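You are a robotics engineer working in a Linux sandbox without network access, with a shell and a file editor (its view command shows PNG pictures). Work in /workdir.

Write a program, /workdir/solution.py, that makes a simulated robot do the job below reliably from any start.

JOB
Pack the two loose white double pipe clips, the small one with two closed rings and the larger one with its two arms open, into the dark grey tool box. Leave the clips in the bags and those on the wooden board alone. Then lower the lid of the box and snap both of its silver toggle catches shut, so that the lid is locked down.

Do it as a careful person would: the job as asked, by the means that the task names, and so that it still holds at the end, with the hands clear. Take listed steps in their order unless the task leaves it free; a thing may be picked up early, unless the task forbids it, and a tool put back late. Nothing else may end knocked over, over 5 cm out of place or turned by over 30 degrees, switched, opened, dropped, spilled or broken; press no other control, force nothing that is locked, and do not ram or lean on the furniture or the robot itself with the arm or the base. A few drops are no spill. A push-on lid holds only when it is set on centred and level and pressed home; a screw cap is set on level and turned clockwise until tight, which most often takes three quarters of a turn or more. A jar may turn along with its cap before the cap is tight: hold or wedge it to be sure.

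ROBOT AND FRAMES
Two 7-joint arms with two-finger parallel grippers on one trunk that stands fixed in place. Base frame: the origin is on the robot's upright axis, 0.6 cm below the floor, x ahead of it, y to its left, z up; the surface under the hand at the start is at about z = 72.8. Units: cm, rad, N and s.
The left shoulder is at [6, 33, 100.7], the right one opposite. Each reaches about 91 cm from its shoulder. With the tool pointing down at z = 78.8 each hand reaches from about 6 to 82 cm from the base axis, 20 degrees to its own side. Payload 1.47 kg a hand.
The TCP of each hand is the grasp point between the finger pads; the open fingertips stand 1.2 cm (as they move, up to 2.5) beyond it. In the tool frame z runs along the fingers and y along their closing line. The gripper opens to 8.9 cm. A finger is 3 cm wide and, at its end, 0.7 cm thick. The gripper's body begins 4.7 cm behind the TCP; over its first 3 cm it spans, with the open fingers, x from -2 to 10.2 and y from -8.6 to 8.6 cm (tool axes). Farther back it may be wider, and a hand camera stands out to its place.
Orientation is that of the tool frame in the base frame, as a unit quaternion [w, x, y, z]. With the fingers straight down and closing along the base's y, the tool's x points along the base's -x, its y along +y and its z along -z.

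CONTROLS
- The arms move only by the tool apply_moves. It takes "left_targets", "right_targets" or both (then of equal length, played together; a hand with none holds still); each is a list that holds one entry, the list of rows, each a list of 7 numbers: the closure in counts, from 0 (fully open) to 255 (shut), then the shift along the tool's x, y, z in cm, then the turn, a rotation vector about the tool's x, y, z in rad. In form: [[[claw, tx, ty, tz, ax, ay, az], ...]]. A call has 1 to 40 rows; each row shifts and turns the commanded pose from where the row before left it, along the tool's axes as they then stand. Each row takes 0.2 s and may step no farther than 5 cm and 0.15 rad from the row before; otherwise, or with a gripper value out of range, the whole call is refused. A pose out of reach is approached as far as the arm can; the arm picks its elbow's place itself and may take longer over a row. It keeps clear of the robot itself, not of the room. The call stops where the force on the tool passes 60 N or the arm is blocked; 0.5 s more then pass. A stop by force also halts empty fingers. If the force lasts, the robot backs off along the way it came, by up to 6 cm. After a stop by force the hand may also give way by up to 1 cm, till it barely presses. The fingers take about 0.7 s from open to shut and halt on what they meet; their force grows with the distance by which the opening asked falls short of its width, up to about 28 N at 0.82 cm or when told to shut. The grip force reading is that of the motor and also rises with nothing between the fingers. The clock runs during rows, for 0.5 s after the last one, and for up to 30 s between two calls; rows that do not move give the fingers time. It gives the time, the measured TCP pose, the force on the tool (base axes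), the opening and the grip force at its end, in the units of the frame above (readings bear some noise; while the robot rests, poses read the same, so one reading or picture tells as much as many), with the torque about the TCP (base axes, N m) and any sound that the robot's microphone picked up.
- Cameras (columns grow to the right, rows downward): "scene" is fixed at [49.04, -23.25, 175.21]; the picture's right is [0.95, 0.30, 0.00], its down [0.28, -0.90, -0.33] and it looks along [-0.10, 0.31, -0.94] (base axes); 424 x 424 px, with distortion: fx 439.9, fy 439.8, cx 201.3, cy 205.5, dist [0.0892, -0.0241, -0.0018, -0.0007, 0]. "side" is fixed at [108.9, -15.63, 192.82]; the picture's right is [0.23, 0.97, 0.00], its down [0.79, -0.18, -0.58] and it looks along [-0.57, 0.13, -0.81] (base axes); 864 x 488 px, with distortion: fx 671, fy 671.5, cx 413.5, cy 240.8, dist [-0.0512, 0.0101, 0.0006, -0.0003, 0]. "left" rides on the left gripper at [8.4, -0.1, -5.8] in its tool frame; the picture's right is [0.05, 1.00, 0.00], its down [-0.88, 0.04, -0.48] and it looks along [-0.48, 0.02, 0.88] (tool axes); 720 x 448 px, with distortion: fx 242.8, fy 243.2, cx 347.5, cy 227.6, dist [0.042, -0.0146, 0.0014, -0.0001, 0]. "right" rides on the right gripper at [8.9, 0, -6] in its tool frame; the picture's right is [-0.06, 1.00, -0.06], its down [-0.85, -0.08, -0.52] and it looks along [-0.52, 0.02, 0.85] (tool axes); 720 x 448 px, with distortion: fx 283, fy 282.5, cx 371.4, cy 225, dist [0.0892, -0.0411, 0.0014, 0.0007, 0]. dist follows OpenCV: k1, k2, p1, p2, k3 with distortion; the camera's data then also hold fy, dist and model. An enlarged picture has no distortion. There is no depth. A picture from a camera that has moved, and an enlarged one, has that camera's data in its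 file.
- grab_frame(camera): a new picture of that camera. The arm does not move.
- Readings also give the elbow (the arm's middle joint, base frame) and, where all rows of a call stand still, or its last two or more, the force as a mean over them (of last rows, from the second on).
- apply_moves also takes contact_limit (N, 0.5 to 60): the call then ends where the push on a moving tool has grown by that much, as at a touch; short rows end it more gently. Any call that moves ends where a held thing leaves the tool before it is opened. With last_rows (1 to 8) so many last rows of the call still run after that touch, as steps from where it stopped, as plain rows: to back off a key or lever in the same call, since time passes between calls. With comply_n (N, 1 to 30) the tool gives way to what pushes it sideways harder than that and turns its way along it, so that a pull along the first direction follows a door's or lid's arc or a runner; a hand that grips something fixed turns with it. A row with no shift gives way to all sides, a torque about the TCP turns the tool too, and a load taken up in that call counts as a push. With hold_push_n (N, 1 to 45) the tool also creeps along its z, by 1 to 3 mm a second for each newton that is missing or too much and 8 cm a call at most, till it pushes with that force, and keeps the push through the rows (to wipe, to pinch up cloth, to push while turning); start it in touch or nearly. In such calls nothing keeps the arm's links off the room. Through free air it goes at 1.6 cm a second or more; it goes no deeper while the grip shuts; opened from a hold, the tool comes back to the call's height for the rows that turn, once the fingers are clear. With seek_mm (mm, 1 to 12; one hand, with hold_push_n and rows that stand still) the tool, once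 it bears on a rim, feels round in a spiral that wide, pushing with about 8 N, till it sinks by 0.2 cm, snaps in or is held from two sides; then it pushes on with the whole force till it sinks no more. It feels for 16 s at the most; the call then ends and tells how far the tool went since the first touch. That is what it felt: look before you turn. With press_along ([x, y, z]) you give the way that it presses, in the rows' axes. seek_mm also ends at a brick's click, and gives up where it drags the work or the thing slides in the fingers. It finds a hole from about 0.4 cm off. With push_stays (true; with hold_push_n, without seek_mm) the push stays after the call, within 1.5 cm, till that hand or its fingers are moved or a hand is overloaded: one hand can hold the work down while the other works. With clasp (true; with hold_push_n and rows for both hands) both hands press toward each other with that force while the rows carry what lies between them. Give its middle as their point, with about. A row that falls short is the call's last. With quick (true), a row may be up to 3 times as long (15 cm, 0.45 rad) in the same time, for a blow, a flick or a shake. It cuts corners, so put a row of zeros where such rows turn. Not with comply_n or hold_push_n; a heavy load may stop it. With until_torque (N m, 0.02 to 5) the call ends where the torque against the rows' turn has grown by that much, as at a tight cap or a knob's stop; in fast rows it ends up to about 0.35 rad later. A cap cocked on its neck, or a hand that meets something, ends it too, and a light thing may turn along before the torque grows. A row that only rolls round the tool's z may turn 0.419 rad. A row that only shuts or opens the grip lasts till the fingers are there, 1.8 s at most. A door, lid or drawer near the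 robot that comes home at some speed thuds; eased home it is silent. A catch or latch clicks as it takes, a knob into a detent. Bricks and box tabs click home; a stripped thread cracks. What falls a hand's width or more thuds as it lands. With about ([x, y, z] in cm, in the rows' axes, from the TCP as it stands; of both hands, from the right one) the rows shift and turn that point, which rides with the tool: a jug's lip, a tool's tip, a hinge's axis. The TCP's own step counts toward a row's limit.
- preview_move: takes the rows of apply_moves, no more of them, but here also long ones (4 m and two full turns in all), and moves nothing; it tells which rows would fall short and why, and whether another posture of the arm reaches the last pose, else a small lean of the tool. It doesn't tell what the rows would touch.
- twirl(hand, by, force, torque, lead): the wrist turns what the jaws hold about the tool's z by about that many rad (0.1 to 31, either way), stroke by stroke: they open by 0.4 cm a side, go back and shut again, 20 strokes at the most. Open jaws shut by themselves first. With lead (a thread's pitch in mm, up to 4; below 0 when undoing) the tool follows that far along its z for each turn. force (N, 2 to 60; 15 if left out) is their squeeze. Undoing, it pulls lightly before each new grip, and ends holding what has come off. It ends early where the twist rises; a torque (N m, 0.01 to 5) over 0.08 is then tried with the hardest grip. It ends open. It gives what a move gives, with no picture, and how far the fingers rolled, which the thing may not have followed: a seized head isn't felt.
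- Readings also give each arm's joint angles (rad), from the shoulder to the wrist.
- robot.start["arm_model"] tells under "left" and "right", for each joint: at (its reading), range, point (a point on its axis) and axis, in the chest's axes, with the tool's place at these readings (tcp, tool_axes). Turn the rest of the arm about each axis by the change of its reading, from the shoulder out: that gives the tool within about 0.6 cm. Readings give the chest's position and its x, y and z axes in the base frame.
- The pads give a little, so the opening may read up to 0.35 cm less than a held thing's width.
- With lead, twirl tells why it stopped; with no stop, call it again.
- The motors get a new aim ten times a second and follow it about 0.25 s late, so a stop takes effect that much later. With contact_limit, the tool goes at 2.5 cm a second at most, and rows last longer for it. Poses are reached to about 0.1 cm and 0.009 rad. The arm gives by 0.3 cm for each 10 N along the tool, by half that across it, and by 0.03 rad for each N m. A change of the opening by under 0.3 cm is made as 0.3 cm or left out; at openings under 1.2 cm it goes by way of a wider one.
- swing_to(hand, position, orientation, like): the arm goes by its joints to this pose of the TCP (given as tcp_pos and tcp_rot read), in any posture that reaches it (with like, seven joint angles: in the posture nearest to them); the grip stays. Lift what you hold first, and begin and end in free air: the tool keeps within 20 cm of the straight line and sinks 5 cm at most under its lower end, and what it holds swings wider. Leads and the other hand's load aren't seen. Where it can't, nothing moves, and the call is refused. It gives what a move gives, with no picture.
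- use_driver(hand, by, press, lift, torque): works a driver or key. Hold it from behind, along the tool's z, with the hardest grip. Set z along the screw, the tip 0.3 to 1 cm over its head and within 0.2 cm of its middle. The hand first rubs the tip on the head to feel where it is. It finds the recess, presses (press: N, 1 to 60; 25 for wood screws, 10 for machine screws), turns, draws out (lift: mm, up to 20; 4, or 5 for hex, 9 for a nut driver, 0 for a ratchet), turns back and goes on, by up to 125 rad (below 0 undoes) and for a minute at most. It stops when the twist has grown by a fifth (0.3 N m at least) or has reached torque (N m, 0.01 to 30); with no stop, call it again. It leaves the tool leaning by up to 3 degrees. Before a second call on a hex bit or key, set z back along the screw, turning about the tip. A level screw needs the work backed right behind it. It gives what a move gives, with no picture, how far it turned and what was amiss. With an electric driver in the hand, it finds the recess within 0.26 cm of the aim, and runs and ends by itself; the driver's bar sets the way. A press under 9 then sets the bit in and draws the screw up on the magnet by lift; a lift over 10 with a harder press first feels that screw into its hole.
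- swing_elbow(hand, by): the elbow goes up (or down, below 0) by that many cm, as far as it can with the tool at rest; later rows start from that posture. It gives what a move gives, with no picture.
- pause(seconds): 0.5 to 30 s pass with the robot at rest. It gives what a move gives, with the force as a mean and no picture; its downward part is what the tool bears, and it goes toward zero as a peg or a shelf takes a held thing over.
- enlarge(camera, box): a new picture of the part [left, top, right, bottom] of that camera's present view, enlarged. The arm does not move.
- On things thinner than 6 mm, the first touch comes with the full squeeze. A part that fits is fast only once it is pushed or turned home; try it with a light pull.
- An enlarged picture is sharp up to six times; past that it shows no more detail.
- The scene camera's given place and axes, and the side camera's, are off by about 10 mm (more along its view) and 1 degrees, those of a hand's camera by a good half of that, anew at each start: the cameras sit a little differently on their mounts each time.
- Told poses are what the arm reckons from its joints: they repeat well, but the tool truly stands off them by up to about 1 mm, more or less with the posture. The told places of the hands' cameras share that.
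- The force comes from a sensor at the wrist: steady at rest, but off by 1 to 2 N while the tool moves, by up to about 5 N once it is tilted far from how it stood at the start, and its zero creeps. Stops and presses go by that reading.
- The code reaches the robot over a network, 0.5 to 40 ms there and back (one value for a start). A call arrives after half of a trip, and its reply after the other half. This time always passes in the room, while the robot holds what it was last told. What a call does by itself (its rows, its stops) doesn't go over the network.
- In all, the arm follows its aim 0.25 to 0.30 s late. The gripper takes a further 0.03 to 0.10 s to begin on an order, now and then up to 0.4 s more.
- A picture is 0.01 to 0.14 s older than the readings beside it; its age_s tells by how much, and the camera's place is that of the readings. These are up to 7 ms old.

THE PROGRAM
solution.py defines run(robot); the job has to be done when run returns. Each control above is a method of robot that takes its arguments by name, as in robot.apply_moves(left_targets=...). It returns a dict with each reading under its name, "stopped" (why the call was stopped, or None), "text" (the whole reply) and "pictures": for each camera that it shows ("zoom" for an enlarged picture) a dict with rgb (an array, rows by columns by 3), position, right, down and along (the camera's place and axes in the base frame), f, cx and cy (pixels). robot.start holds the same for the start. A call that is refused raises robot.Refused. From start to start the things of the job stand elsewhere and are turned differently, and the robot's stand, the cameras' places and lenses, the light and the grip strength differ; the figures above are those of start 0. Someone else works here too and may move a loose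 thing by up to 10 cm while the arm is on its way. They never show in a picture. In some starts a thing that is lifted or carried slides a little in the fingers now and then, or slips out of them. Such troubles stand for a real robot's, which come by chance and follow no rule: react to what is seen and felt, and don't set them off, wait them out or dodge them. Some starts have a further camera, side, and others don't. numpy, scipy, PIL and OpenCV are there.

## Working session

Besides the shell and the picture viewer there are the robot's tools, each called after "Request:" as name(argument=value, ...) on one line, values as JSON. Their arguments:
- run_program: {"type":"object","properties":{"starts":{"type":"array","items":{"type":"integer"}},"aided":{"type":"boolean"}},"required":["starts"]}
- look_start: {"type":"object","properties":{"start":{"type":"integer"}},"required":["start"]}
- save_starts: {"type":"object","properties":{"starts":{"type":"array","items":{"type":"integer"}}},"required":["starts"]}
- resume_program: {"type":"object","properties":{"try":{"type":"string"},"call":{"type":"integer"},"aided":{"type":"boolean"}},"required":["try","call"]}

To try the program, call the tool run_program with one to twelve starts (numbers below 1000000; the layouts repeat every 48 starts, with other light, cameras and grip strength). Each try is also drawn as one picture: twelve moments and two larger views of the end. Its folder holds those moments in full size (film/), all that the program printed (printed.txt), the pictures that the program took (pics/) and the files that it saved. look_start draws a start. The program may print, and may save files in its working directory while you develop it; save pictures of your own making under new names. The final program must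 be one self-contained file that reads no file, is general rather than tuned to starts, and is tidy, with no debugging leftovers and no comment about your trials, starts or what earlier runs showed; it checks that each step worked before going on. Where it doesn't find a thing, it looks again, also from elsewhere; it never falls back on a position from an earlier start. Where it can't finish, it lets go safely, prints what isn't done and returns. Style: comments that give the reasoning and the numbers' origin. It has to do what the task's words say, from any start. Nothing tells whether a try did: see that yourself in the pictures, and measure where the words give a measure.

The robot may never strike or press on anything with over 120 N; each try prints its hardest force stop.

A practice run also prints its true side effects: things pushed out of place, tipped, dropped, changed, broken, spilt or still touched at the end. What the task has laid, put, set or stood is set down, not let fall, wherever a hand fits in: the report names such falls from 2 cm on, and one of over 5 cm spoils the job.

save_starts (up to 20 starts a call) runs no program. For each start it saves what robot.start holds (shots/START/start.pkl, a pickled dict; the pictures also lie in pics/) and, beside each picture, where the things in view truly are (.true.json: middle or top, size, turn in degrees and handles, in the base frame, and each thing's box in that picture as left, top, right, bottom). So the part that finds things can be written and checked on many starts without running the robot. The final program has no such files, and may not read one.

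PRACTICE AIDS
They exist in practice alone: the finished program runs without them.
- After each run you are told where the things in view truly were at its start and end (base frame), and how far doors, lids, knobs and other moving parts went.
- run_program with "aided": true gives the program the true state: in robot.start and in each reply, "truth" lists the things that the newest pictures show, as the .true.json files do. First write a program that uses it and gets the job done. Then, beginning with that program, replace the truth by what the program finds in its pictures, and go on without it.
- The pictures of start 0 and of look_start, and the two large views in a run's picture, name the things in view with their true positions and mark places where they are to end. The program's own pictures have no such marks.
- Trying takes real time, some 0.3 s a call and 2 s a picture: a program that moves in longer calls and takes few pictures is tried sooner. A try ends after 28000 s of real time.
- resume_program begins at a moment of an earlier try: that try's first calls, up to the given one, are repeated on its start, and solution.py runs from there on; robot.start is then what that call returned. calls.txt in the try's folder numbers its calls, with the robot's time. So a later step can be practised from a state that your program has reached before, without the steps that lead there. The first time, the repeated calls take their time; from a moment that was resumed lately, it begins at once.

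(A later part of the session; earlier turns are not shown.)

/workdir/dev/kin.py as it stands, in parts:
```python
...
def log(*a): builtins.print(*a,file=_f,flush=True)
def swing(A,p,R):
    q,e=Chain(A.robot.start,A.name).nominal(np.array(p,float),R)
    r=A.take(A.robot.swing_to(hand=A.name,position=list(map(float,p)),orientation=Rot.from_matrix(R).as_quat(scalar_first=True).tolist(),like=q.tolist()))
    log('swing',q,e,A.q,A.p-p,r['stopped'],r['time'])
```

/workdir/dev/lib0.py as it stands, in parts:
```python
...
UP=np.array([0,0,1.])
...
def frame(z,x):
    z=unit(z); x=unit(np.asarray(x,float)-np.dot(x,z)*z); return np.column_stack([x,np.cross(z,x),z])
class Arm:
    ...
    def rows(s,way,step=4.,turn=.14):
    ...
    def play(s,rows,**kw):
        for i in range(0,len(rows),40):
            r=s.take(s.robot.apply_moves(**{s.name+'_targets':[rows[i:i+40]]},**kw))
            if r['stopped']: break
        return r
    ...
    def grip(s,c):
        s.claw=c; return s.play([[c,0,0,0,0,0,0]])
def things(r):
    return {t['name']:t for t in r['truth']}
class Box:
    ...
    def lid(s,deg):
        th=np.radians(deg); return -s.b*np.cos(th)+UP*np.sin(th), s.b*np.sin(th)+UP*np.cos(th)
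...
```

```bash
cd /workdir; for d in $(ls -d runs/* | tail -2); do cut -c1-170 $d/log.txt; done
```

```text
left t 3.0 at [ 29.97  44.97 119.9 ] err [-0.03 -0.03 -0.03] 0.004 F [ 0.  -0.1  0. ] open 8.89 q [ 0.72 -0.82 -0.54  1.85 -0.42  2.   -1.42] None None
swing [0.03 0.58 0.   1.63 1.65 1.3  1.18] 6.833903504581679e-08 [0.02 0.58 0.01 1.62 1.65 1.3  1.18] [ 0.01 -0.01 -0.02] None 7.9
right t 9.7 at [ 72.07  -1.94 100.64] err [-0.06 -0.02  0.02] 0.002 F [-0.5  0.2 -0.2] open 8.89 q [0.12 0.68 0.07 1.5  1.7  1.15 1.2 ] None None
right t 11.6 at [ 70.04  -2.29 101.42] err [ 0.09 -0.09 -0.  ] 0.012 F [-0.5 -2.3 -0.3] open 8.89 q [0.09 0.64 0.08 1.56 1.71 1.23 1.03] None None
    lid 105.0 [62.9, 16.4, 85.3] catches 80.0 80.0 [40.0, 25.0, 82.7] [42.9, 2.4, 82.7] {}
right t 12.6 at [ 68.25  -2.83 101.76] err [ 0.28 -0.38 -0.1 ] 0.017 F [ 2.4 -5.5 -0.1] open 8.93 q [0.06 0.62 0.09 1.61 1.7  1.32 0.89] None None
    lid 100.2 [62.8, 16.4, 85.3] catches 80.0 80.0 [40.0, 25.0, 82.7] [42.9, 2.4, 82.7] {}
right t 13.7 at [ 65.06  -2.98 102.11] err [-0.01 -0.16  0.04] 0.012 F [ 2.3 -6.5  1.1] open 8.93 q [0.03 0.61 0.1  1.65 1.66 1.44 0.69] None None
    lid 88.7 [62.8, 17.1, 85.3] catches 80.0 80.0 [39.8, 25.3, 82.7] [43.0, 2.8, 82.7] {}
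right t 14.7 at [ 62.11  -3.13 101.78] err [-0.08  0.06  0.02] 0.011 F [ 1.  -5.9  0.7] open 8.93 q [0.02 0.59 0.1  1.68 1.58 1.52 0.52] None None
    lid 77.8 [62.6, 17.8, 85.3] catches 80.0 80.0 [39.6, 25.8, 82.7] [43.0, 3.3, 82.7] {}
right t 15.7 at [ 59.42  -3.55 101.09] err [0.02 0.   0.13] 0.006 F [-0.3 -6.7  3.2] open 8.97 q [0.01 0.57 0.09 1.72 1.51 1.57 0.33] None None
    lid 65.7 [62.6, 17.9, 85.3] catches 80.0 80.0 [39.6, 25.8, 82.7] [43.1, 3.3, 82.7] {}
right t 16.7 at [56.62 -3.85 99.64] err [-0.18  0.04 -0.04] 0.008 F [-1.7 -5.9  1.7] open 8.89 q [0.   0.51 0.1  1.84 1.5  1.56 0.1 ] None None
    lid 53.9 [62.6, 17.9, 85.3] catches 80.0 80.0 [39.6, 25.8, 82.7] [43.1, 3.3, 82.7] {}
right t 17.7 at [54.45 -4.1  97.84] err [ 0.    0.09 -0.12] 0.007 F [-1.5 -4.3 -0.9] open 8.85 q [-0.01  0.49  0.1   1.93  1.5   1.56 -0.14] None None
    lid 43.4 [62.6, 17.9, 85.3] catches 80.0 80.0 [39.6, 25.8, 82.7] [43.1, 3.3, 82.7] {}
right t 18.7 at [52.29 -4.06 95.81] err [-0.15  0.39 -0.05] 0.006 F [-2.3  1.6 -3.2] open 8.89 q [-0.01  0.48  0.11  2.01  1.5   1.56 -0.39] None None
    lid 23.1 [62.6, 17.9, 85.3] catches 80.0 80.0 [39.5, 25.8, 82.7] [43.1, 3.3, 82.7] {}
right t 19.8 at [50.86 -4.77 93.43] err [ 0.05 -0.12 -0.  ] 0.004 F [-1.1  1.4 -4.1] open 8.89 q [-0.02  0.5   0.1   2.06  1.5   1.56 -0.64] None None
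    lid 13.6 [62.6, 17.9, 85.3] catches 80.0 80.0 [39.5, 25.8, 82.7] [43.1, 3.3, 82.7] {}
right t 20.7 at [49.78 -4.93 91.03] err [ 0.15 -0.13  0.27] 0.004 F [ 0.9 -0.3  1.6] open 8.89 q [-0.02  0.53  0.11  2.08  1.49  1.55 -0.87] None None
    lid 4.9 [62.6, 17.9, 85.3] catches 80.0 80.0 [39.5, 25.8, 82.7] [43.1, 3.3, 82.7] {}
right t 21.7 at [49.16 -4.69 89.64] err [-0.06  0.17  0.28] 0.004 F [-0.6 -0.5  8.7] open 8.74 q [-0.02  0.56  0.11  2.1   1.5   1.54 -0.99] None None
    lid 5.2 [62.6, 17.9, 85.3] catches 80.0 80.0 [39.5, 25.8, 82.7] [43.1, 3.3, 82.7] {}
right t 22.8 at [48.88 -5.18 90.88] err [-0.05 -0.29 -0.47] 0.012 F [-0.6 -2.5  0.5] open 8.93 q [-0.03  0.51  0.11  2.13  1.49  1.54 -1.05] None None
    lid 4.6 [62.6, 17.9, 85.3] catches 80.0 80.0 [39.5, 25.8, 82.7] [43.1, 3.3, 82.7] {}
right t 23.9 at [48.92 -5.86 90.53] err [-0.18  0.32 -0.22] 0.015 F [-2.4  2.4 -5.2] open 8.89 q [-0.04  0.53  0.1   2.1   1.47  1.57 -1.06] None None
    lid 2.6 [62.6, 17.8, 85.3] catches 80.0 80.0 [39.5, 25.7, 82.7] [43.1, 3.2, 82.7] {}
right t 27.1 at [ 49.75 -10.1   91.02] err [ 0.18 -0.25  0.27] 0.01 F [-0.7  0.6 -0.2] open 8.89 q [-0.07  0.53  0.03  2.09  1.42  1.65 -1.06] None None
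    lid -0.0 [62.6, 17.8, 85.3] catches 80.0 80.0 [39.5, 25.7, 82.7] [43.1, 3.3, 82.7] {'heard': 'click'}
left t 3.0 at [ 30.    45.02 121.42] err [0.   0.02 0.01] 0.006 F [-0.1  0.1  0.1] open 8.89 q [ 0.4  -0.67 -0.43  1.8  -0.29  1.95 -1.63] None None
swing [0.15 0.37 0.   2.04 1.95 1.13 0.91] 4.917632470120587e-08 [0.14 0.37 0.   2.04 1.95 1.13 0.91] [-0.01 -0.03 -0.05] None 7.5
right t 9.3 at [66.81  0.86 96.62] err [0.03 0.08 0.13] 0.002 F [ 0.2 -0.2  0.3] open 8.89 q [0.23 0.52 0.07 1.83 2.02 1.   0.92] None None
right t 10.2 at [64.88  0.69 97.17] err [-0.05 -0.17 -0.05] 0.003 F [ 0.6 -2.1 -0.7] open 8.89 q [0.21 0.5  0.07 1.89 2.02 1.11 0.76] None None
    lid 105.0 [61.3, 18.1, 83.6] catches 80.0 80.0 [42.6, 29.0, 81.0] [41.7, 8.8, 81.0] {}
right t 11.2 at [63.25  1.05 97.65] err [0.01 0.11 0.01] 0.007 F [ 0.5 -0.9 -0.7] open 8.89 q [0.2  0.49 0.07 1.92 2.   1.19 0.64] None None
    lid 105.0 [60.8, 18.8, 83.6] catches 80.0 80.0 [42.1, 29.7, 81.0] [41.3, 9.5, 81.0] {}
right t 12.4 at [60.81  1.01 97.9 ] err [ 0.04 -0.04  0.02] 0.004 F [ 0.8 -1.7  0.7] open 8.89 q [0.18 0.48 0.06 1.96 1.93 1.29 0.47] None None
    lid 105.0 [60.2, 19.4, 83.6] catches 80.0 80.0 [41.7, 30.6, 81.0] [40.5, 10.5, 81.0] {}
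right t 13.3 at [58.2   1.15 97.61] err [-0.09 -0.01 -0.08] 0.006 F [-0.1 -2.   0.2] open 8.89 q [0.18 0.47 0.05 1.98 1.85 1.36 0.3 ] None None
    lid 105.0 [59.4, 20.1, 83.6] catches 80.0 80.0 [41.2, 31.8, 81.0] [39.5, 11.6, 81.0] {}
right t 15.0 at [55.97  1.22 97.03] err [ 0.09 -0.05 -0.03] 0.003 F [0.3 0.  0.3] open 8.89 q [0.18 0.46 0.04 2.   1.77 1.39 0.14] None None
    lid 105.0 [59.0, 20.6, 83.6] catches 80.0 80.0 [40.9, 32.5, 81.0] [38.9, 12.5, 81.0] {}
right t 16.8 at [53.56  1.46 96.08] err [-0.06  0.09  0.05] 0.004 F [-0.1  0.2  0.2] open 8.89 q [ 0.19  0.42  0.04  2.09  1.79  1.39 -0.09] None None
    lid 105.0 [59.0, 20.6, 83.6] catches 80.0 80.0 [40.9, 32.5, 81.0] [38.9, 12.5, 81.0] {}
right t 17.7 at [51.63  1.48 94.63] err [0.06 0.02 0.01] 0.006 F [0.2 0.1 0.4] open 8.89 q [ 0.2   0.41  0.05  2.15  1.8   1.4  -0.32] None None
    lid 105.0 [59.0, 20.6, 83.6] catches 80.0 80.0 [40.9, 32.5, 81.0] [38.9, 12.5, 81.0] {}
right t 18.6 at [49.77  1.5  92.88] err [-0.02 -0.04  0.  ] 0.002 F [ 0.2  0.  -0.1] open 8.89 q [ 0.2   0.41  0.05  2.21  1.82  1.41 -0.55] None None
    lid 105.0 [59.0, 20.6, 83.6] catches 80.0 80.0 [40.9, 32.5, 81.0] [38.9, 12.5, 81.0] {}
right t 19.6 at [48.34  1.63 90.84] err [-0.01  0.03 -0.01] 0.004 F [0.4 0.1 0. ] open 8.89 q [ 0.21  0.44  0.05  2.24  1.83  1.42 -0.78] None None
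    lid 105.0 [59.0, 20.6, 83.6] catches 80.0 80.0 [40.9, 32.5, 81.0] [38.9, 12.5, 81.0] {}
right t 20.5 at [47.25  1.62 88.64] err [-0.03 -0.03  0.04] 0.003 F [ 0.  -0.1  0. ] open 8.89 q [ 0.22  0.48  0.05  2.26  1.84  1.44 -1.02] None None
    lid 105.0 [59.0, 20.6, 83.6] catches 80.0 80.0 [40.9, 32.5, 81.0] [38.9, 12.5, 81.0] {}
right t 21.3 at [46.96  1.62 87.42] err [ 0.07 -0.05  0.  ] 0.003 F [0.2 0.3 0.4] open 8.89 q [ 0.22  0.51  0.04  2.26  1.85  1.44 -1.13] None None
    lid 105.0 [59.0, 20.6, 83.6] catches 80.0 80.0 [40.9, 32.5, 81.0] [38.9, 12.5, 81.0] {}
right t 22.2 at [46.51  1.75 89.59] err [-0.1   0.07 -0.06] 0.005 F [0.2 0.3 0.1] open 8.89 q [ 0.23  0.44  0.05  2.29  1.85  1.43 -1.18] None None
    lid 105.0 [59.0, 20.6, 83.6] catches 80.0 80.0 [40.9, 32.5, 81.0] [38.9, 12.5, 81.0] {}
right t 23.4 at [46.63  0.32 89.12] err [ 0.08 -0.06  0.07] 0.004 F [ 0.  -0.1  0.2] open 8.89 q [ 0.21  0.45  0.03  2.3   1.82  1.45 -1.2 ] None None
    lid 105.0 [59.0, 20.6, 83.6] catches 80.0 80.0 [40.9, 32.5, 81.0] [38.9, 12.5, 81.0] {}
right t 25.5 at [46.37 -3.34 89.02] err [-0.02 -0.03 -0.03] 0.004 F [ 0.  -0.4  0.3] open 8.89 q [ 0.15  0.43 -0.01  2.33  1.75  1.51 -1.2 ] None None
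    lid 105.0 [59.0, 20.6, 83.6] catches 80.0 80.0 [40.9, 32.5, 81.0] [38.9, 12.5, 81.0] {}
```

```bash
cd /workdir; cat >> dev/kin.py <<'E'
class Arm2(Arm):
    def __init__(s,robot,name):
        super().__init__(robot,name); s.sync()
    def sync(s): s.cp,s.cR=s.p.copy(),s.R.copy()
    def go(s,*way,step=4.,turn=.14,**kw):
        s.p,s.R=s.cp,s.cR
        r=s.play(s.rows(way,step,turn),**kw)
        s.cp,s.cR=np.array(way[-1][0],float),way[-1][1]
        o='left' if s.name=='right' else 'right'
        log(s.name[0],r['time'],s.p,'e',s.p-s.cp,'F',s.f,'Fo',r[o+'_force'],'op',s.open,r['stopped'] or '',r.get('heard',''))
        if r['stopped']: s.sync()
        return r
def state(r):
    T=things(r); g=lambda n,k:T.get(n,{}).get(k)
    log('      lid',g('tool box lid','now'),'catches',g('left tool box catch','now'),g('right tool box catch','now'),g('left tool box catch','pivot'),g('right tool box catch','pivot'),r.get('heard',''))
E
cat dev/lib0.py dev/kin.py > solution.py; cat >> solution.py <<'E'
print=log
def run(robot):
    L=Arm2(robot,'left');R=Arm2(robot,'right'); B=Box(robot.start); z0=B.z0
    s=-B.a*np.sign(B.a[1]); sg=-np.sign(B.b[0])
    L.go(([30,45,L.p[2]],frame([0,0,-1],[0,-1,0])))
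    def pose(deg,out=0,n=None):
        er,en=B.lid(deg); n=.21*B.H if n is None else n
        return (B.pv+s*(B.L/2-1.5+out)+er*(.53*B.L-4)+en*n,frame(-s,sg*er))
    swing(R,*pose(105,8)); R.sync()
    R.go(pose(105),step=1.5)
    state(R.grip(255)); log(R.open,R.f); t=R.open
    for d in (90,70,50,30,10,5):
        state(R.go(pose(d+5),pose(d),step=1.5))
    robot.enlarge(camera='scene',box=[0,0,424,424])
    R.claw=int(255*(1-(t+1)/8.9))
    state(R.go(pose(5,0,t/2+.5)))
    state(R.go(pose(4,2.5,t/2+.5),step=.5))
    r=R.go(pose(3,7,t/2+.5),step=.5); state(r)
    R.go((R.cp+UP*15+s*5,R.cR))
    B=Box(r,z0)
    top=B.c+UP*1.42*B.H+B.b*4+B.a*11
    Q=frame([0,0,-1],B.a)
    swing(L,top+UP*12,Q); L.sync(); L.grip(255)
    L.go((top+UP*4,Q)); L.go((top,Q),contact_limit=5,step=.4); log('top',(L.p[2]-2.5-B.z0)/B.H)
    r=L.play([[255,0,0,0,0,0,0]]*8,hold_push_n=35,push_stays=True); log(r['text'][:300]); state(r)
    cp=B.cp[1]; ell=.41*B.H; Q=frame([0,0,-1],-B.b)
    Q=frame(-UP+B.b*.3,-B.b)
    def lp(deg,up=0): return (cp+ell*.92*(-B.b*np.sin(np.radians(deg))+UP*np.cos(np.radians(deg)))-Q[:,2]*(1+up),Q)
    R.grip(60)
    swing(R,*lp(80,15)); R.sync()
    R.go(lp(80),step=1.5); state(R.grip(255)); log(R.open,R.f)
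    for d in (65,50,35): state(R.go(lp(d),step=.5))
    state(R.grip(60)); state(robot.pause(seconds=2))
    R.go(lp(35,6)); R.grip(255)
    def pp(x): return (cp+UP*(ell*.7)-B.b*(1.5+x)-Q[:,2]*2.5,Q)
    R.go((pp(5)[0]+UP*5,Q),pp(5))
    for x in (3,2,1.6,1.3,1.1,.9,.7,.5,.3,.1,-.1): state(R.go(pp(x),step=.3))
    state(R.go(pp(5)))
    R.grip(0)
    robot.enlarge(camera='right',box=[200,100,520,400])
E
```

```text
(no output)
```

Request:
run_program(starts=[5,10], aided=true)

```text
start 5: the program ran to its end; ended at 71 s after 46 calls; force stops 0; side effects: tool box was pushed out of place; tool box lid is still touched; tool box hangs over the edge; picture: runs/008_start5/film.png
truly, at the start (base frame, cm): small double pipe clip middle [60.2, -30.4, 71.8], turned -173.0 degrees; tool box top [51.8, 18.4, 71.6], turned -93.0 degrees; large double pipe clip middle [51.6, -30.3, 71.9], turned 106.0 degrees; tool box lid middle [67.9, 17.7, 92.1], turned to 105.0 degrees (shut 0.0, open 105.0); left tool box catch middle [40.0, 29.0, 80.9], turned to 80.0 degrees (shut 0.0, open 80.0); right tool box catch middle [39.1, 8.9, 80.9], turned to 80.0 degrees (shut 0.0, open 80.0)
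truly, at the end (base frame, cm): small double pipe clip middle [60.2, -30.4, 71.8], turned -173.0 degrees; tool box top [43.3, 0.1, 71.7], turned -82.0 degrees; large double pipe clip middle [51.6, -30.3, 71.9], turned 106.0 degrees; tool box lid middle [59.4, 2.3, 92.0], turned to 105.0 degrees (shut 0.0, open 105.0); left tool box catch middle [29.8, 8.4, 81.2], turned to 80.0 degrees (shut 0.0, open 80.0); right tool box catch middle [32.6, -11.6, 81.2], turned to 80.0 degrees (shut 0.0, open 80.0); tool box middle [43.4, 0.1, 77.4], turned -82.0 degrees; front right small clip lid middle [69.0, 35.6, 75.3], turned to -0.0 degrees (shut 0.0, open 150.0); wide waste pipe middle [71.0, 16.8, 73.2], turned -83.0 degrees; back right small clip lid middle [72.7, 35.8, 75.3], turned to -0.0 degrees (shut 0.0, open 150.0); front right large clip lid middle [77.4, 36.1, 75.9], turned to -0.0 degrees (shut 0.0, open 150.0); long plastic pipe middle [72.3, 42.4, 74.5], turned -87.0 degrees; large clip jaw middle [79.7, 36.2, 75.1], turned to -5.0 degrees (shut -5.0, open 20.0); back right large clip lid middle [80.9, 36.3, 75.9], turned to -0.0 degrees (shut 0.0, open 150.0); small clip jaw middle [67.5, 48.7, 74.7], turned to -5.0 degrees (shut -5.0, open 20.0); front left small clip lid middle [68.3, 48.7, 75.3], turned to -0.0 degrees (shut 0.0, open 150.0)
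truly, parts that move: tool box lid turns from 0 (shut) to 105 (open) degrees: 105 at the start, 4.9 to 105 on the way, 105 at the end; left tool box catch turns from 0 (shut) to 80 (open) degrees: 80 at the start, 80 to 80 on the way, 80 at the end; right tool box catch turns from 0 (shut) to 80 (open) degrees: 80 at the start, 80 to 80 on the way, 80 at the end; small push-fit elbow collet slides from 0 (shut) to 1 (open) mm: -0 at the start, -0 to -0 on the way, -0 at the end; small push-fit elbow collar turns from 0 (shut) to 90 (open) degrees: 0 at the start, 0 to 0 on the way, 0 at the end; small push-fit elbow collar turns from 0 (shut) to 90 (open) degrees: 90 at the start, 90 to 90 on the way, 90 at the end; small loose clip left lid turns from 0 (shut) to 150 (open) degrees: -0 at the start, -0 to -0 on the way, -0 at the end; small loose clip right lid turns from 0 (shut) to 150 (open) degrees: -0 at the start, -0 to -0 on the way, -0 at the end

start 10: the program ran to its end; ended at 70 s after 46 calls; force stops 0; side effects: tool box lid is still touched; picture: runs/008_start10/film.png
truly, at the start (base frame, cm): small double pipe clip middle [47.7, -27.6, 80.1], turned -129.0 degrees; tool box top [52.2, 8.9, 79.8], turned -92.0 degrees; large double pipe clip middle [35.0, -41.5, 80.1], turned 99.0 degrees; tool box lid middle [71.4, 8.4, 103.8], turned to 105.0 degrees (shut 0.0, open 105.0); left tool box catch middle [37.8, 21.6, 90.3], turned to 80.0 degrees (shut 0.0, open 80.0); right tool box catch middle [37.1, -2.9, 90.3], turned to 80.0 degrees (shut 0.0, open 80.0)
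truly, at the end (base frame, cm): small double pipe clip middle [47.7, -27.6, 80.1], turned -129.0 degrees; tool box top [52.8, 8.4, 79.8], turned -89.0 degrees; large double pipe clip middle [35.0, -41.5, 80.1], turned 99.0 degrees; tool box lid middle [52.3, 8.4, 97.9], turned to -0.0 degrees (shut 0.0, open 105.0); left tool box catch middle [37.8, 20.3, 90.3], turned to 80.0 degrees (shut 0.0, open 80.0); right tool box catch middle [40.9, -4.1, 93.4], turned to 0.0 degrees (shut 0.0, open 80.0); tool box middle [52.8, 8.4, 86.2], turned -89.0 degrees; wide waste pipe middle [70.3, 15.5, 81.5], turned -104.0 degrees; front right small clip lid middle [68.7, 38.6, 83.9], turned to -0.0 degrees (shut 0.0, open 150.0); back right small clip lid middle [72.7, 37.9, 83.9], turned to -0.0 degrees (shut 0.0, open 150.0); narrow waste pipe middle [80.8, 20.4, 81.2], turned -72.0 degrees; front right large clip lid middle [77.8, 37.1, 84.5], turned to -0.0 degrees (shut 0.0, open 150.0); small clip jaw middle [50.2, -26.0, 80.1], turned to -5.0 degrees (shut -5.0, open 20.0); small loose clip left lid middle [50.2, -27.1, 80.1], turned to -0.0 degrees (shut 0.0, open 150.0); small clip jaw middle [46.7, -30.4, 80.1], turned to -5.0 degrees (shut -5.0, open 20.0); small loose clip right lid middle [47.7, -30.1, 80.1], turned to -0.0 degrees (shut 0.0, open 150.0)
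truly, parts that move: tool box lid turns from 0 (shut) to 105 (open) degrees: 105 at the start, -0 to 105 on the way, -0 at the end; left tool box catch turns from 0 (shut) to 80 (open) degrees: 80 at the start, 80 to 80 on the way, 80 at the end; right tool box catch turns from 0 (shut) to 80 (open) degrees: 80 at the start, 0 to 80 on the way, 0 at the end; small loose clip left lid turns from 0 (shut) to 150 (open) degrees: -0 at the start, -0 to -0 on the way, -0 at the end; small loose clip right lid turns from 0 (shut) to 150 (open) degrees: -0 at the start, -0 to -0 on the way, -0 at the end; large loose clip right lid turns from 0 (shut) to 150 (open) degrees: 70 at the start, 70 to 70 on the way, 70 at the end; large clip jaw turns from -5 (shut) to 20 (open) degrees: -5 at the start, -5 to -5 on the way, -5 at the end; large clip jaw turns from -5 (shut) to 20 (open) degrees: -5 at the start, -5 to -5 on the way, -5 at the end
```

```bash
cd /workdir; for d in $(ls -d runs/* | tail -2); do echo $d; cut -c1-170 $d/log.txt; done
```

```text
runs/008_start10
l 3.0 [ 29.94  45.08 127.28] e [-0.06  0.08 -0.04] F [ 0.2  0.  -0.1] Fo [0.0, -0.3, 0.1] op 8.88  
swing [-0.2   0.74  0.    1.2   1.51  1.73  1.46] 7.380620426697931e-08 [-0.19  0.74 -0.01  1.19  1.51  1.74  1.46] [ 0.02 -0.06 -0.03] None 8.0
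r 9.8 [ 71.18 -11.93 111.17] e [0.07 0.04 0.09] F [-0.6 -1.1  0. ] Fo [0.2, -0.1, -0.5] op 8.88  
      lid 105.0 catches 80.0 80.0 [40.6, 21.4, 90.4] [40.0, -3.1, 90.4] 
6.16 [-0.8 -0.6  2.8]
r 13.0 [ 66.32 -11.79 112.65] e [0.08 0.06 0.16] F [ 1.1 -0.1  4.2] Fo [0.0, -0.1, -0.3] op 6.16  
      lid 90.4 catches 80.0 80.0 [40.6, 21.4, 90.4] [40.0, -3.1, 90.4] 
r 14.7 [ 59.44 -11.65 112.6 ] e [-0.06  0.03  0.26] F [-2.5 -1.9  5.5] Fo [-0.5, -0.1, -0.2] op 6.13  
      lid 70.2 catches 80.0 80.0 [40.6, 21.4, 90.4] [40.0, -3.1, 90.4] 
r 16.4 [ 53.15 -11.52 110.03] e [-0.07  0.01  0.14] F [-3.1 -3.2  3.3] Fo [-0.2, -0.1, -0.3] op 6.08  
      lid 49.5 catches 80.0 80.0 [40.6, 21.3, 90.4] [40.3, -3.2, 90.4] 
r 18.2 [ 48.24 -11.47 105.42] e [ 0.09 -0.07 -0.02] F [ 0.5 -3.5 -1.3] Fo [-0.3, -0.1, -0.4] op 6.08  
      lid 29.1 catches 80.0 80.0 [40.6, 21.2, 90.4] [40.5, -3.3, 90.4] 
r 19.9 [ 44.93 -11.36  99.53] e [ 0.02 -0.03  0.  ] F [-1.5 -3.8 -1.7] Fo [-0.2, -0.1, -0.2] op 6.08  
      lid 9.5 catches 80.0 80.0 [40.7, 21.3, 90.4] [40.4, -3.2, 90.4] 
r 21.0 [ 44.43 -11.35  97.94] e [-0.01 -0.04  0.04] F [-2.2 -4.5 -1.9] Fo [-0.3, -0.2, -0.2] op 6.08  
      lid 4.6 catches 80.0 80.0 [40.7, 21.3, 90.4] [40.4, -3.2, 90.4] 
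r 21.8 [ 44.44 -11.07  98.51] e [-0.06  0.24 -0.03] F [-1.7  1.  -3.7] Fo [-0.2, -0.3, -0.2] op 7.21  
      lid 4.7 catches 80.0 80.0 [40.7, 21.3, 90.4] [40.4, -3.2, 90.4] 
r 23.5 [ 44.33 -13.67  98.16] e [-0.02  0.14 -0.05] F [-1.3  1.2 -3.2] Fo [-0.2, -0.1, -0.2] op 7.21  
      lid 3.8 catches 80.0 80.0 [40.6, 21.2, 90.4] [40.4, -3.4, 90.4] 
r 26.1 [ 44.09 -18.2   97.92] e [-0.06  0.11  0.04] F [-0.7 -0.6  0.1] Fo [-0.1, -0.3, -0.3] op 7.16  click
      lid -0.0 catches 80.0 80.0 [40.6, 21.1, 90.4] [40.4, -3.4, 90.4] click
r 27.4 [ 43.94 -23.24 112.91] e [-0.09  0.07  0.03] F [-0.7 -0.6 -0.3] Fo [0.1, -0.5, -0.2] op 7.16  
swing [ 0.26  0.17 -0.    1.42 -0.    1.55  1.82] 1.0194338104288315e-08 [ 0.28  0.17 -0.03  1.42  0.01  1.55  1.81] [0.02 0.02 0.  ] None 32.1
l 34.5 [ 56.22  19.75 103.25] e [-0.08 -0.01  0.07] F [-0.1  0.   0.2] Fo [-0.9, -0.4, 0.5] op 0.0  
l 36.2 [ 56.27  19.76 101.96] e [-0.03 -0.    2.78] F [0.1 0.3 0.3] Fo [-0.7, -0.5, 0.3] op 0.0 stopped in row 6 (left hand): the force on the tool changed by as much as 
top 1.4399999999999997
time: 38.3
left_tcp_pos: [56.28, 19.75, 101.94]
left_tcp_rot: [0.006, 0.708, 0.706, 0.006]
left_force: [-14.8, 4.7, 35.9]
left_mean force: [-11.03, 3.66, 26.73]
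left_still pressing with: 35
left_moment: [0.02, 0.36, -0.02]
left_opening: 0.0
left_finger_force: 22.1
left_joint angles: [0.284, 0.134, -
      lid -0.0 catches 80.0 80.0 [40.6, 21.1, 90.4] [40.4, -3.4, 90.4] 
swing [ 1.02 -0.45 -0.    2.25 -0.27  1.2  -2.04] 1.233031918820662e-06 [ 1.01 -0.45  0.01  2.24 -0.26  1.21 -2.05] [-0.03  0.07  0.02] None 42.3
r 45.1 [34.94 -3.41 92.2 ] e [ 0.03 -0.05 -0.07] F [ 0.  -0.4  0.3] Fo [-14.2, 4.4, 36.4] op 6.75  
      lid -0.0 catches 80.0 80.0 [40.6, 21.1, 90.4] [40.4, -3.4, 90.4] 
3.73 [-0.5 -2.4  0.2]
r 47.3 [35.19 -3.45 93.41] e [-0.14 -0.09 -0.18] F [-4.5 -3.4 -0.7] Fo [-13.4, 4.5, 35.6] op 3.73  
      lid -0.0 catches 80.0 60.9 [40.6, 21.1, 90.4] [40.4, -3.4, 90.4] 
r 48.5 [36.02 -3.45 94.73] e [-0.05 -0.09 -0.02] F [-4.5 -4.6  1.5] Fo [-13.3, 4.4, 35.6] op 3.73  
      lid -0.0 catches 80.0 38.0 [40.6, 21.1, 90.4] [40.4, -3.4, 90.4] 
r 49.6 [37.04 -3.47 95.51] e [-0.04 -0.1  -0.17] F [-2.4 -3.4 -0.5] Fo [-13.5, 4.4, 35.6] op 3.73  
      lid -0.0 catches 80.0 18.6 [40.6, 21.1, 90.4] [40.4, -3.4, 90.4] 
      lid -0.0 catches 80.0 18.5 [40.6, 21.1, 90.4] [40.4, -3.4, 90.4] 
      lid -0.0 catches 80.0 18.5 [40.6, 21.1, 90.4] [40.4, -3.4, 90.4] 
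r 55.0 [ 35.37  -3.4  101.27] e [ 0.01 -0.04 -0.16] F [0. 0. 0.] Fo [-13.3, 4.4, 35.0] op 6.75  
r 57.5 [33.15 -3.36 96.73] e [-0.03 -0.02 -0.08] F [-0.2 -0.3  0.2] Fo [-13.8, 4.1, 36.5] op 0.0  
r 59.4 [35.18 -3.43 96.76] e [-0.   -0.07 -0.05] F [-0.6  0.1  0.1] Fo [-13.5, 4.2, 35.5] op 0.0  
      lid -0.0 catches 80.0 14.5 [40.6, 21.1, 90.4] [40.4, -3.4, 90.4] 
r 60.7 [36.23 -3.42 96.75] e [ 0.05 -0.05 -0.06] F [-0.2  0.   0.1] Fo [-13.3, 4.3, 35.6] op 0.0  
      lid -0.0 catches 80.0 2.4 [40.6, 21.1, 90.4] [40.4, -3.4, 90.4] 
r 61.7 [36.55 -3.42 96.76] e [-0.03 -0.05 -0.05] F [0.  0.1 0.2] Fo [-13.2, 4.3, 35.7] op 0.0  click
      lid -0.0 catches 80.0 0.0 [40.6, 21.1, 90.4] [40.4, -3.4, 90.4] click
r 62.4 [36.72 -3.42 96.71] e [-0.16 -0.05 -0.1 ] F [-3.6  0.   0.4] Fo [-13.0, 4.2, 35.4] op 0.0  
      lid -0.0 catches 80.0 -0.0 [40.6, 21.1, 90.4] [40.4, -3.4, 90.4] 
r 63.1 [36.85 -3.45 96.61] e [-0.23 -0.08 -0.2 ] F [-5.4 -0.5  0.3] Fo [-10.6, 3.3, 34.4] op 0.0  
      lid -0.0 catches 80.0 -0.0 [40.7, 21.0, 90.4] [40.5, -3.5, 90.4] 
r 63.9 [36.99 -3.42 96.58] e [-0.29 -0.05 -0.23] F [-7.1 -1.8  0.4] Fo [-9.8, 2.5, 34.7] op 0.0  
      lid -0.0 catches 80.0 -0.0 [40.7, 21.0, 90.4] [40.6, -3.6, 90.4] 
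r 64.6 [37.18 -3.5  96.48] e [-0.3  -0.12 -0.33] F [-6.7 -1.3  0.4] Fo [-7.7, 1.4, 33.8] op 0.0  
      lid -0.0 catches 80.0 -0.0 [40.7, 20.8, 90.4] [40.8, -3.7, 90.4] 
r 65.3 [37.35 -3.52 96.44] e [-0.33 -0.14 -0.37] F [-8.  -2.3  0.4] Fo [-6.7, 1.1, 33.7] op 0.0  
      lid -0.0 catches 80.0 -0.0 [40.8, 20.7, 90.4] [41.0, -3.8, 90.4] 
r 66.1 [37.51 -3.51 96.41] e [-0.37 -0.13 -0.4 ] F [-8.  -2.   0.2] Fo [-5.5, 0.6, 33.5] op 0.0  
      lid -0.0 catches 80.0 -0.0 [40.8, 20.6, 90.4] [41.1, -3.9, 90.4] 
r 66.8 [37.74 -3.55 96.39] e [-0.34 -0.17 -0.42] F [-8.6 -2.7  0.3] Fo [-4.3, 0.1, 32.8] op 0.0  
      lid -0.0 catches 80.0 -0.0 [40.8, 20.5, 90.4] [41.3, -4.0, 90.4] 
r 67.5 [37.89 -3.58 96.42] e [-0.39 -0.2  -0.39] F [-9.1 -3.   0.3] Fo [-2.9, -0.2, 33.3] op 0.0  
      lid -0.0 catches 80.0 -0.0 [40.9, 20.4, 90.4] [41.5, -4.1, 90.4] 
r 68.5 [33.22 -3.41 96.72] e [ 0.04 -0.07 -0.09] F [-0.1 -0.1  0.2] Fo [-3.7, 0.0, 33.3] op 0.0  
      lid -0.0 catches 80.0 0.0 [40.9, 20.4, 90.4] [41.5, -4.1, 90.4] 
runs/008_start5
l 3.0 [ 29.96  45.02 121.46] e [-0.04  0.02  0.05] F [-0.1  0.  -0.2] Fo [-0.1, -0.3, -0.1] op 8.89  
swing [0.04 0.72 0.   1.58 1.62 1.51 1.11] 1.1700137064180792e-07 [0.01 0.72 0.04 1.58 1.61 1.5  1.11] [0.   0.01 0.  ] None 7.7
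r 9.5 [67.05  1.25 97.44] e [-0.02 -0.02 -0.02] F [ 0.  -0.1  0.2] Fo [0.0, 0.3, -0.2] op 8.89  
      lid 104.8 catches 80.0 80.0 [42.3, 28.9, 81.0] [41.6, 8.7, 81.0] 
5.41 [ 0.7 -1.1 -1.4]
r 13.1 [63.26  1.47 98.68] e [-0.    0.03  0.04] F [ 0.6  0.6 -7.4] Fo [0.1, 0.2, -0.1] op 5.41  
      lid 90.1 catches 80.0 80.0 [42.3, 29.0, 81.0] [41.6, 8.8, 81.0] 
r 14.6 [58.05  1.68 98.75] e [0.08 0.01 0.12] F [ 0.9 -0.1 -6.8] Fo [-0.2, 0.2, -0.1] op 5.41  
      lid 70.4 catches 80.0 80.0 [42.3, 29.0, 81.0] [41.6, 8.9, 81.0] 
r 15.9 [53.06  1.91 97.03] e [0.06 0.01 0.23] F [ 1.   0.3 -5.3] Fo [0.0, 0.0, -0.1] op 5.41  
      lid 50.4 catches 80.0 80.0 [42.2, 29.0, 81.0] [41.6, 8.8, 81.1] 
r 17.4 [49.01  2.08 93.52] e [0.06 0.   0.14] F [ 0.9 -1.5 -4.4] Fo [-0.1, 0.2, 0.1] op 5.41  
      lid 30.2 catches 80.0 80.0 [42.1, 29.1, 81.0] [41.6, 8.9, 81.0] 
r 18.9 [46.36  2.13 88.94] e [ 0.04 -0.06  0.16] F [ 0.9 -1.7 -4.2] Fo [0.0, 0.1, 0.1] op 5.41  
      lid 10.2 catches 80.0 80.0 [42.1, 29.1, 81.0] [41.7, 8.9, 81.0] 
r 20.4 [45.82  2.25 87.64] e [-0.1   0.04  0.13] F [-0.3  0.3 -4. ] Fo [0.2, 0.2, 0.1] op 5.41  
      lid 5.2 catches 80.0 80.0 [42.1, 29.2, 81.0] [41.6, 9.0, 81.0] 
r 21.7 [45.95  2.27 88.1 ] e [-0.02  0.06 -0.  ] F [ 0.   1.2 -3.3] Fo [0.1, 0.1, -0.1] op 6.45  
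      lid 5.0 catches 80.0 80.0 [42.1, 29.0, 81.0] [41.7, 8.8, 81.0] 
r 23.5 [45.78 -0.2  88.01] e [-0.    0.08  0.16] F [0.4 1.6 2. ] Fo [-0.2, 0.1, 0.1] op 6.32  
      lid 4.9 catches 80.0 80.0 [41.5, 26.5, 81.0] [41.4, 6.3, 81.0] 
r 26.0 [45.45 -4.59 87.94] e [-0.06  0.19  0.35] F [0.4 3.1 6.8] Fo [0.1, 0.1, 0.0] op 6.24  
      lid 5.0 catches 80.0 80.0 [40.7, 22.1, 81.0] [41.0, 1.9, 81.0] 
r 28.7 [ 45.17  -9.84 102.53] e [-0.12 -0.07 -0.06] F [0.4 0.  0.4] Fo [-0.3, 0.2, -0.1] op 6.53  
swing [ 0.2   0.05 -0.    1.86  0.    1.23  1.79] 6.792634584992165e-09 [ 0.23  0.04 -0.03  1.85  0.    1.22  1.79] [0.4  0.02 1.07] None 33.2
l 35.9 [54.05 22.87 93.52] e [-0.23 -0.35  0.71] F [-1.1  0.1  3. ] Fo [0.5, 0.1, 0.3] op 3.04 stopped in row 3 (left hand): the held thing left the tool; the commanded p
l 37.0 [54.11 22.78 93.54] e [-0.17 -0.44  4.73] F [-1.5 -0.2  3.4] Fo [0.1, 0.3, 0.0] op 3.04 stopped in row 3 (left hand): the force on the tool changed by as much as w
top 1.6000000000000014
time: 39.1
left_tcp_pos: [55.12, 22.61, 92.97]
left_tcp_rot: [0.026, 0.702, 0.711, -0.009]
left_force: [5.4, -1.5, 33.1]
left_mean force: [3.19, -0.95, 23.49]
left_still pressing with: 35
left_moment: [-1.33, 0.29, 0.16]
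left_opening: 3.04
left_finger_force: 11.9
left_joint angles: [0.215, 0.12, -0.
      lid 105.0 catches 80.0 80.0 [32.1, 8.3, 81.6] [35.0, -11.6, 81.6] 
swing [ 1.04 -0.23 -0.    2.33 -0.31  0.92 -1.94] 1.8800810096724793e-07 [ 1.02 -0.23  0.02  2.32 -0.31  0.92 -1.94] [ 0.   -0.01  0.02] None 43.3
r 46.0 [36.24  1.86 82.89] e [0.13 0.03 0.12] F [3.3 1.  2.9] Fo [1.6, 0.6, 35.6] op 6.84  
      lid 105.0 catches 80.0 80.0 [32.5, 8.8, 81.1] [35.3, -11.2, 81.1] 
0.0 [ 0.1 -0.2  0.3]
r 48.3 [36.43  1.87 83.93] e [-0.04  0.04 -0.  ] F [ 0.  -0.3  0.5] Fo [4.7, 0.3, 34.5] op 0.0  
      lid 105.0 catches 80.0 80.0 [32.5, 8.8, 81.1] [35.3, -11.2, 81.1] 
r 49.4 [37.07  1.84 84.94] e [-0.06 -0.   -0.02] F [-0.1  0.   0. ] Fo [4.7, 0.3, 34.7] op 0.0  
      lid 105.0 catches 80.0 80.0 [32.5, 8.8, 81.1] [35.3, -11.2, 81.1] 
r 50.6 [38.07  1.88 85.8 ] e [0.04 0.02 0.01] F [-0.5 -0.1  0.1] Fo [4.5, 0.2, 34.8] op 0.0  
      lid 105.0 catches 80.0 80.0 [32.5, 8.8, 81.1] [35.3, -11.2, 81.1] 
      lid 105.0 catches 80.0 80.0 [32.5, 8.8, 81.1] [35.3, -11.2, 81.1] 
      lid 105.0 catches 80.0 80.0 [32.5, 8.8, 81.1] [35.3, -11.2, 81.1] 
r 55.5 [36.29  1.77 91.53] e [-0.02 -0.06 -0.01] F [0.3 0.  0.1] Fo [4.8, 0.2, 34.5] op 6.81  
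r 58.0 [33.78  1.79 86.91] e [-0.   -0.   -0.04] F [-0.3 -0.1  0.2] Fo [4.9, 0.1, 34.8] op 0.0  
r 59.9 [35.78  1.79 86.97] e [-0.   -0.03  0.02] F [-0.4 -0.4  0.3] Fo [4.9, 0.4, 34.6] op 0.0  
      lid 105.0 catches 80.0 80.0 [32.5, 8.8, 81.1] [35.3, -11.2, 81.1] 
r 61.3 [36.79  1.8  86.97] e [ 0.01 -0.04  0.02] F [-0.2 -0.1  0.1] Fo [4.4, 0.5, 34.5] op 0.0  
      lid 105.0 catches 80.0 80.0 [32.5, 8.8, 81.1] [35.3, -11.2, 81.1] 
r 62.2 [37.12  1.86 86.91] e [-0.06  0.02 -0.04] F [-0.2 -0.3 -0.1] Fo [4.7, 0.3, 34.4] op 0.0  
      lid 105.0 catches 80.0 80.0 [32.5, 8.8, 81.2] [35.3, -11.2, 81.2] 
r 63.1 [37.46  1.87 86.98] e [-0.02  0.02  0.03] F [-0.6  0.3  0.3] Fo [4.7, 0.3, 34.6] op 0.0  
      lid 105.0 catches 80.0 80.0 [32.5, 8.8, 81.1] [35.3, -11.2, 81.1] 
r 63.9 [37.67  1.84 86.93] e [-0.01 -0.01 -0.02] F [-0.1 -0.7  0.2] Fo [4.8, 0.3, 34.4] op 0.0  
      lid 105.0 catches 80.0 80.0 [32.5, 8.8, 81.1] [35.3, -11.2, 81.1] 
r 64.6 [37.87  1.85 86.92] e [-0.01 -0.   -0.03] F [ 0.3 -0.2  0.3] Fo [4.7, 0.1, 34.6] op 0.0  
      lid 105.0 catches 80.0 80.0 [32.5, 8.8, 81.2] [35.3, -11.2, 81.2] 
r 65.4 [38.05  1.89 86.94] e [-0.03  0.03 -0.01] F [-0.2 -0.1  0. ] Fo [4.9, 0.3, 34.6] op 0.0  
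      lid 105.0 catches 80.0 80.0 [32.5, 8.8, 81.2] [35.3, -11.2, 81.2] 
r 66.1 [38.27  1.8  86.91] e [-0.01 -0.06 -0.04] F [ 0.1  0.  -0.1] Fo [4.7, 0.5, 34.5] op 0.0  
      lid 105.0 catches 80.0 80.0 [32.5, 8.8, 81.1] [35.3, -11.2, 81.1] 
r 66.9 [38.45  1.87 86.9 ] e [-0.03  0.01 -0.05] F [ 0.  -0.3  0.1] Fo [4.5, 0.6, 34.6] op 0.0  
      lid 105.0 catches 80.0 80.0 [32.5, 8.8, 81.2] [35.3, -11.2, 81.2] 
r 67.6 [38.67  1.89 86.94] e [-0.01  0.02 -0.01] F [ 0.  -0.1  0.1] Fo [4.4, 0.5, 34.4] op 0.0  
      lid 105.0 catches 80.0 80.0 [32.5, 8.8, 81.2] [35.3, -11.2, 81.2] 
r 68.3 [38.88  1.89 86.97] e [-0.    0.02  0.02] F [ 0.2 -0.1  0. ] Fo [4.8, 0.6, 34.6] op 0.0  
      lid 105.0 catches 80.0 80.0 [32.5, 8.8, 81.2] [35.3, -11.2, 81.2] 
r 69.4 [33.74  1.74 86.91] e [-0.04 -0.05 -0.04] F [0.3 0.  0. ] Fo [4.8, 0.3, 34.8] op 0.0  
      lid 105.0 catches 80.0 80.0 [32.5, 8.8, 81.2] [35.3, -11.2, 81.2] 
```

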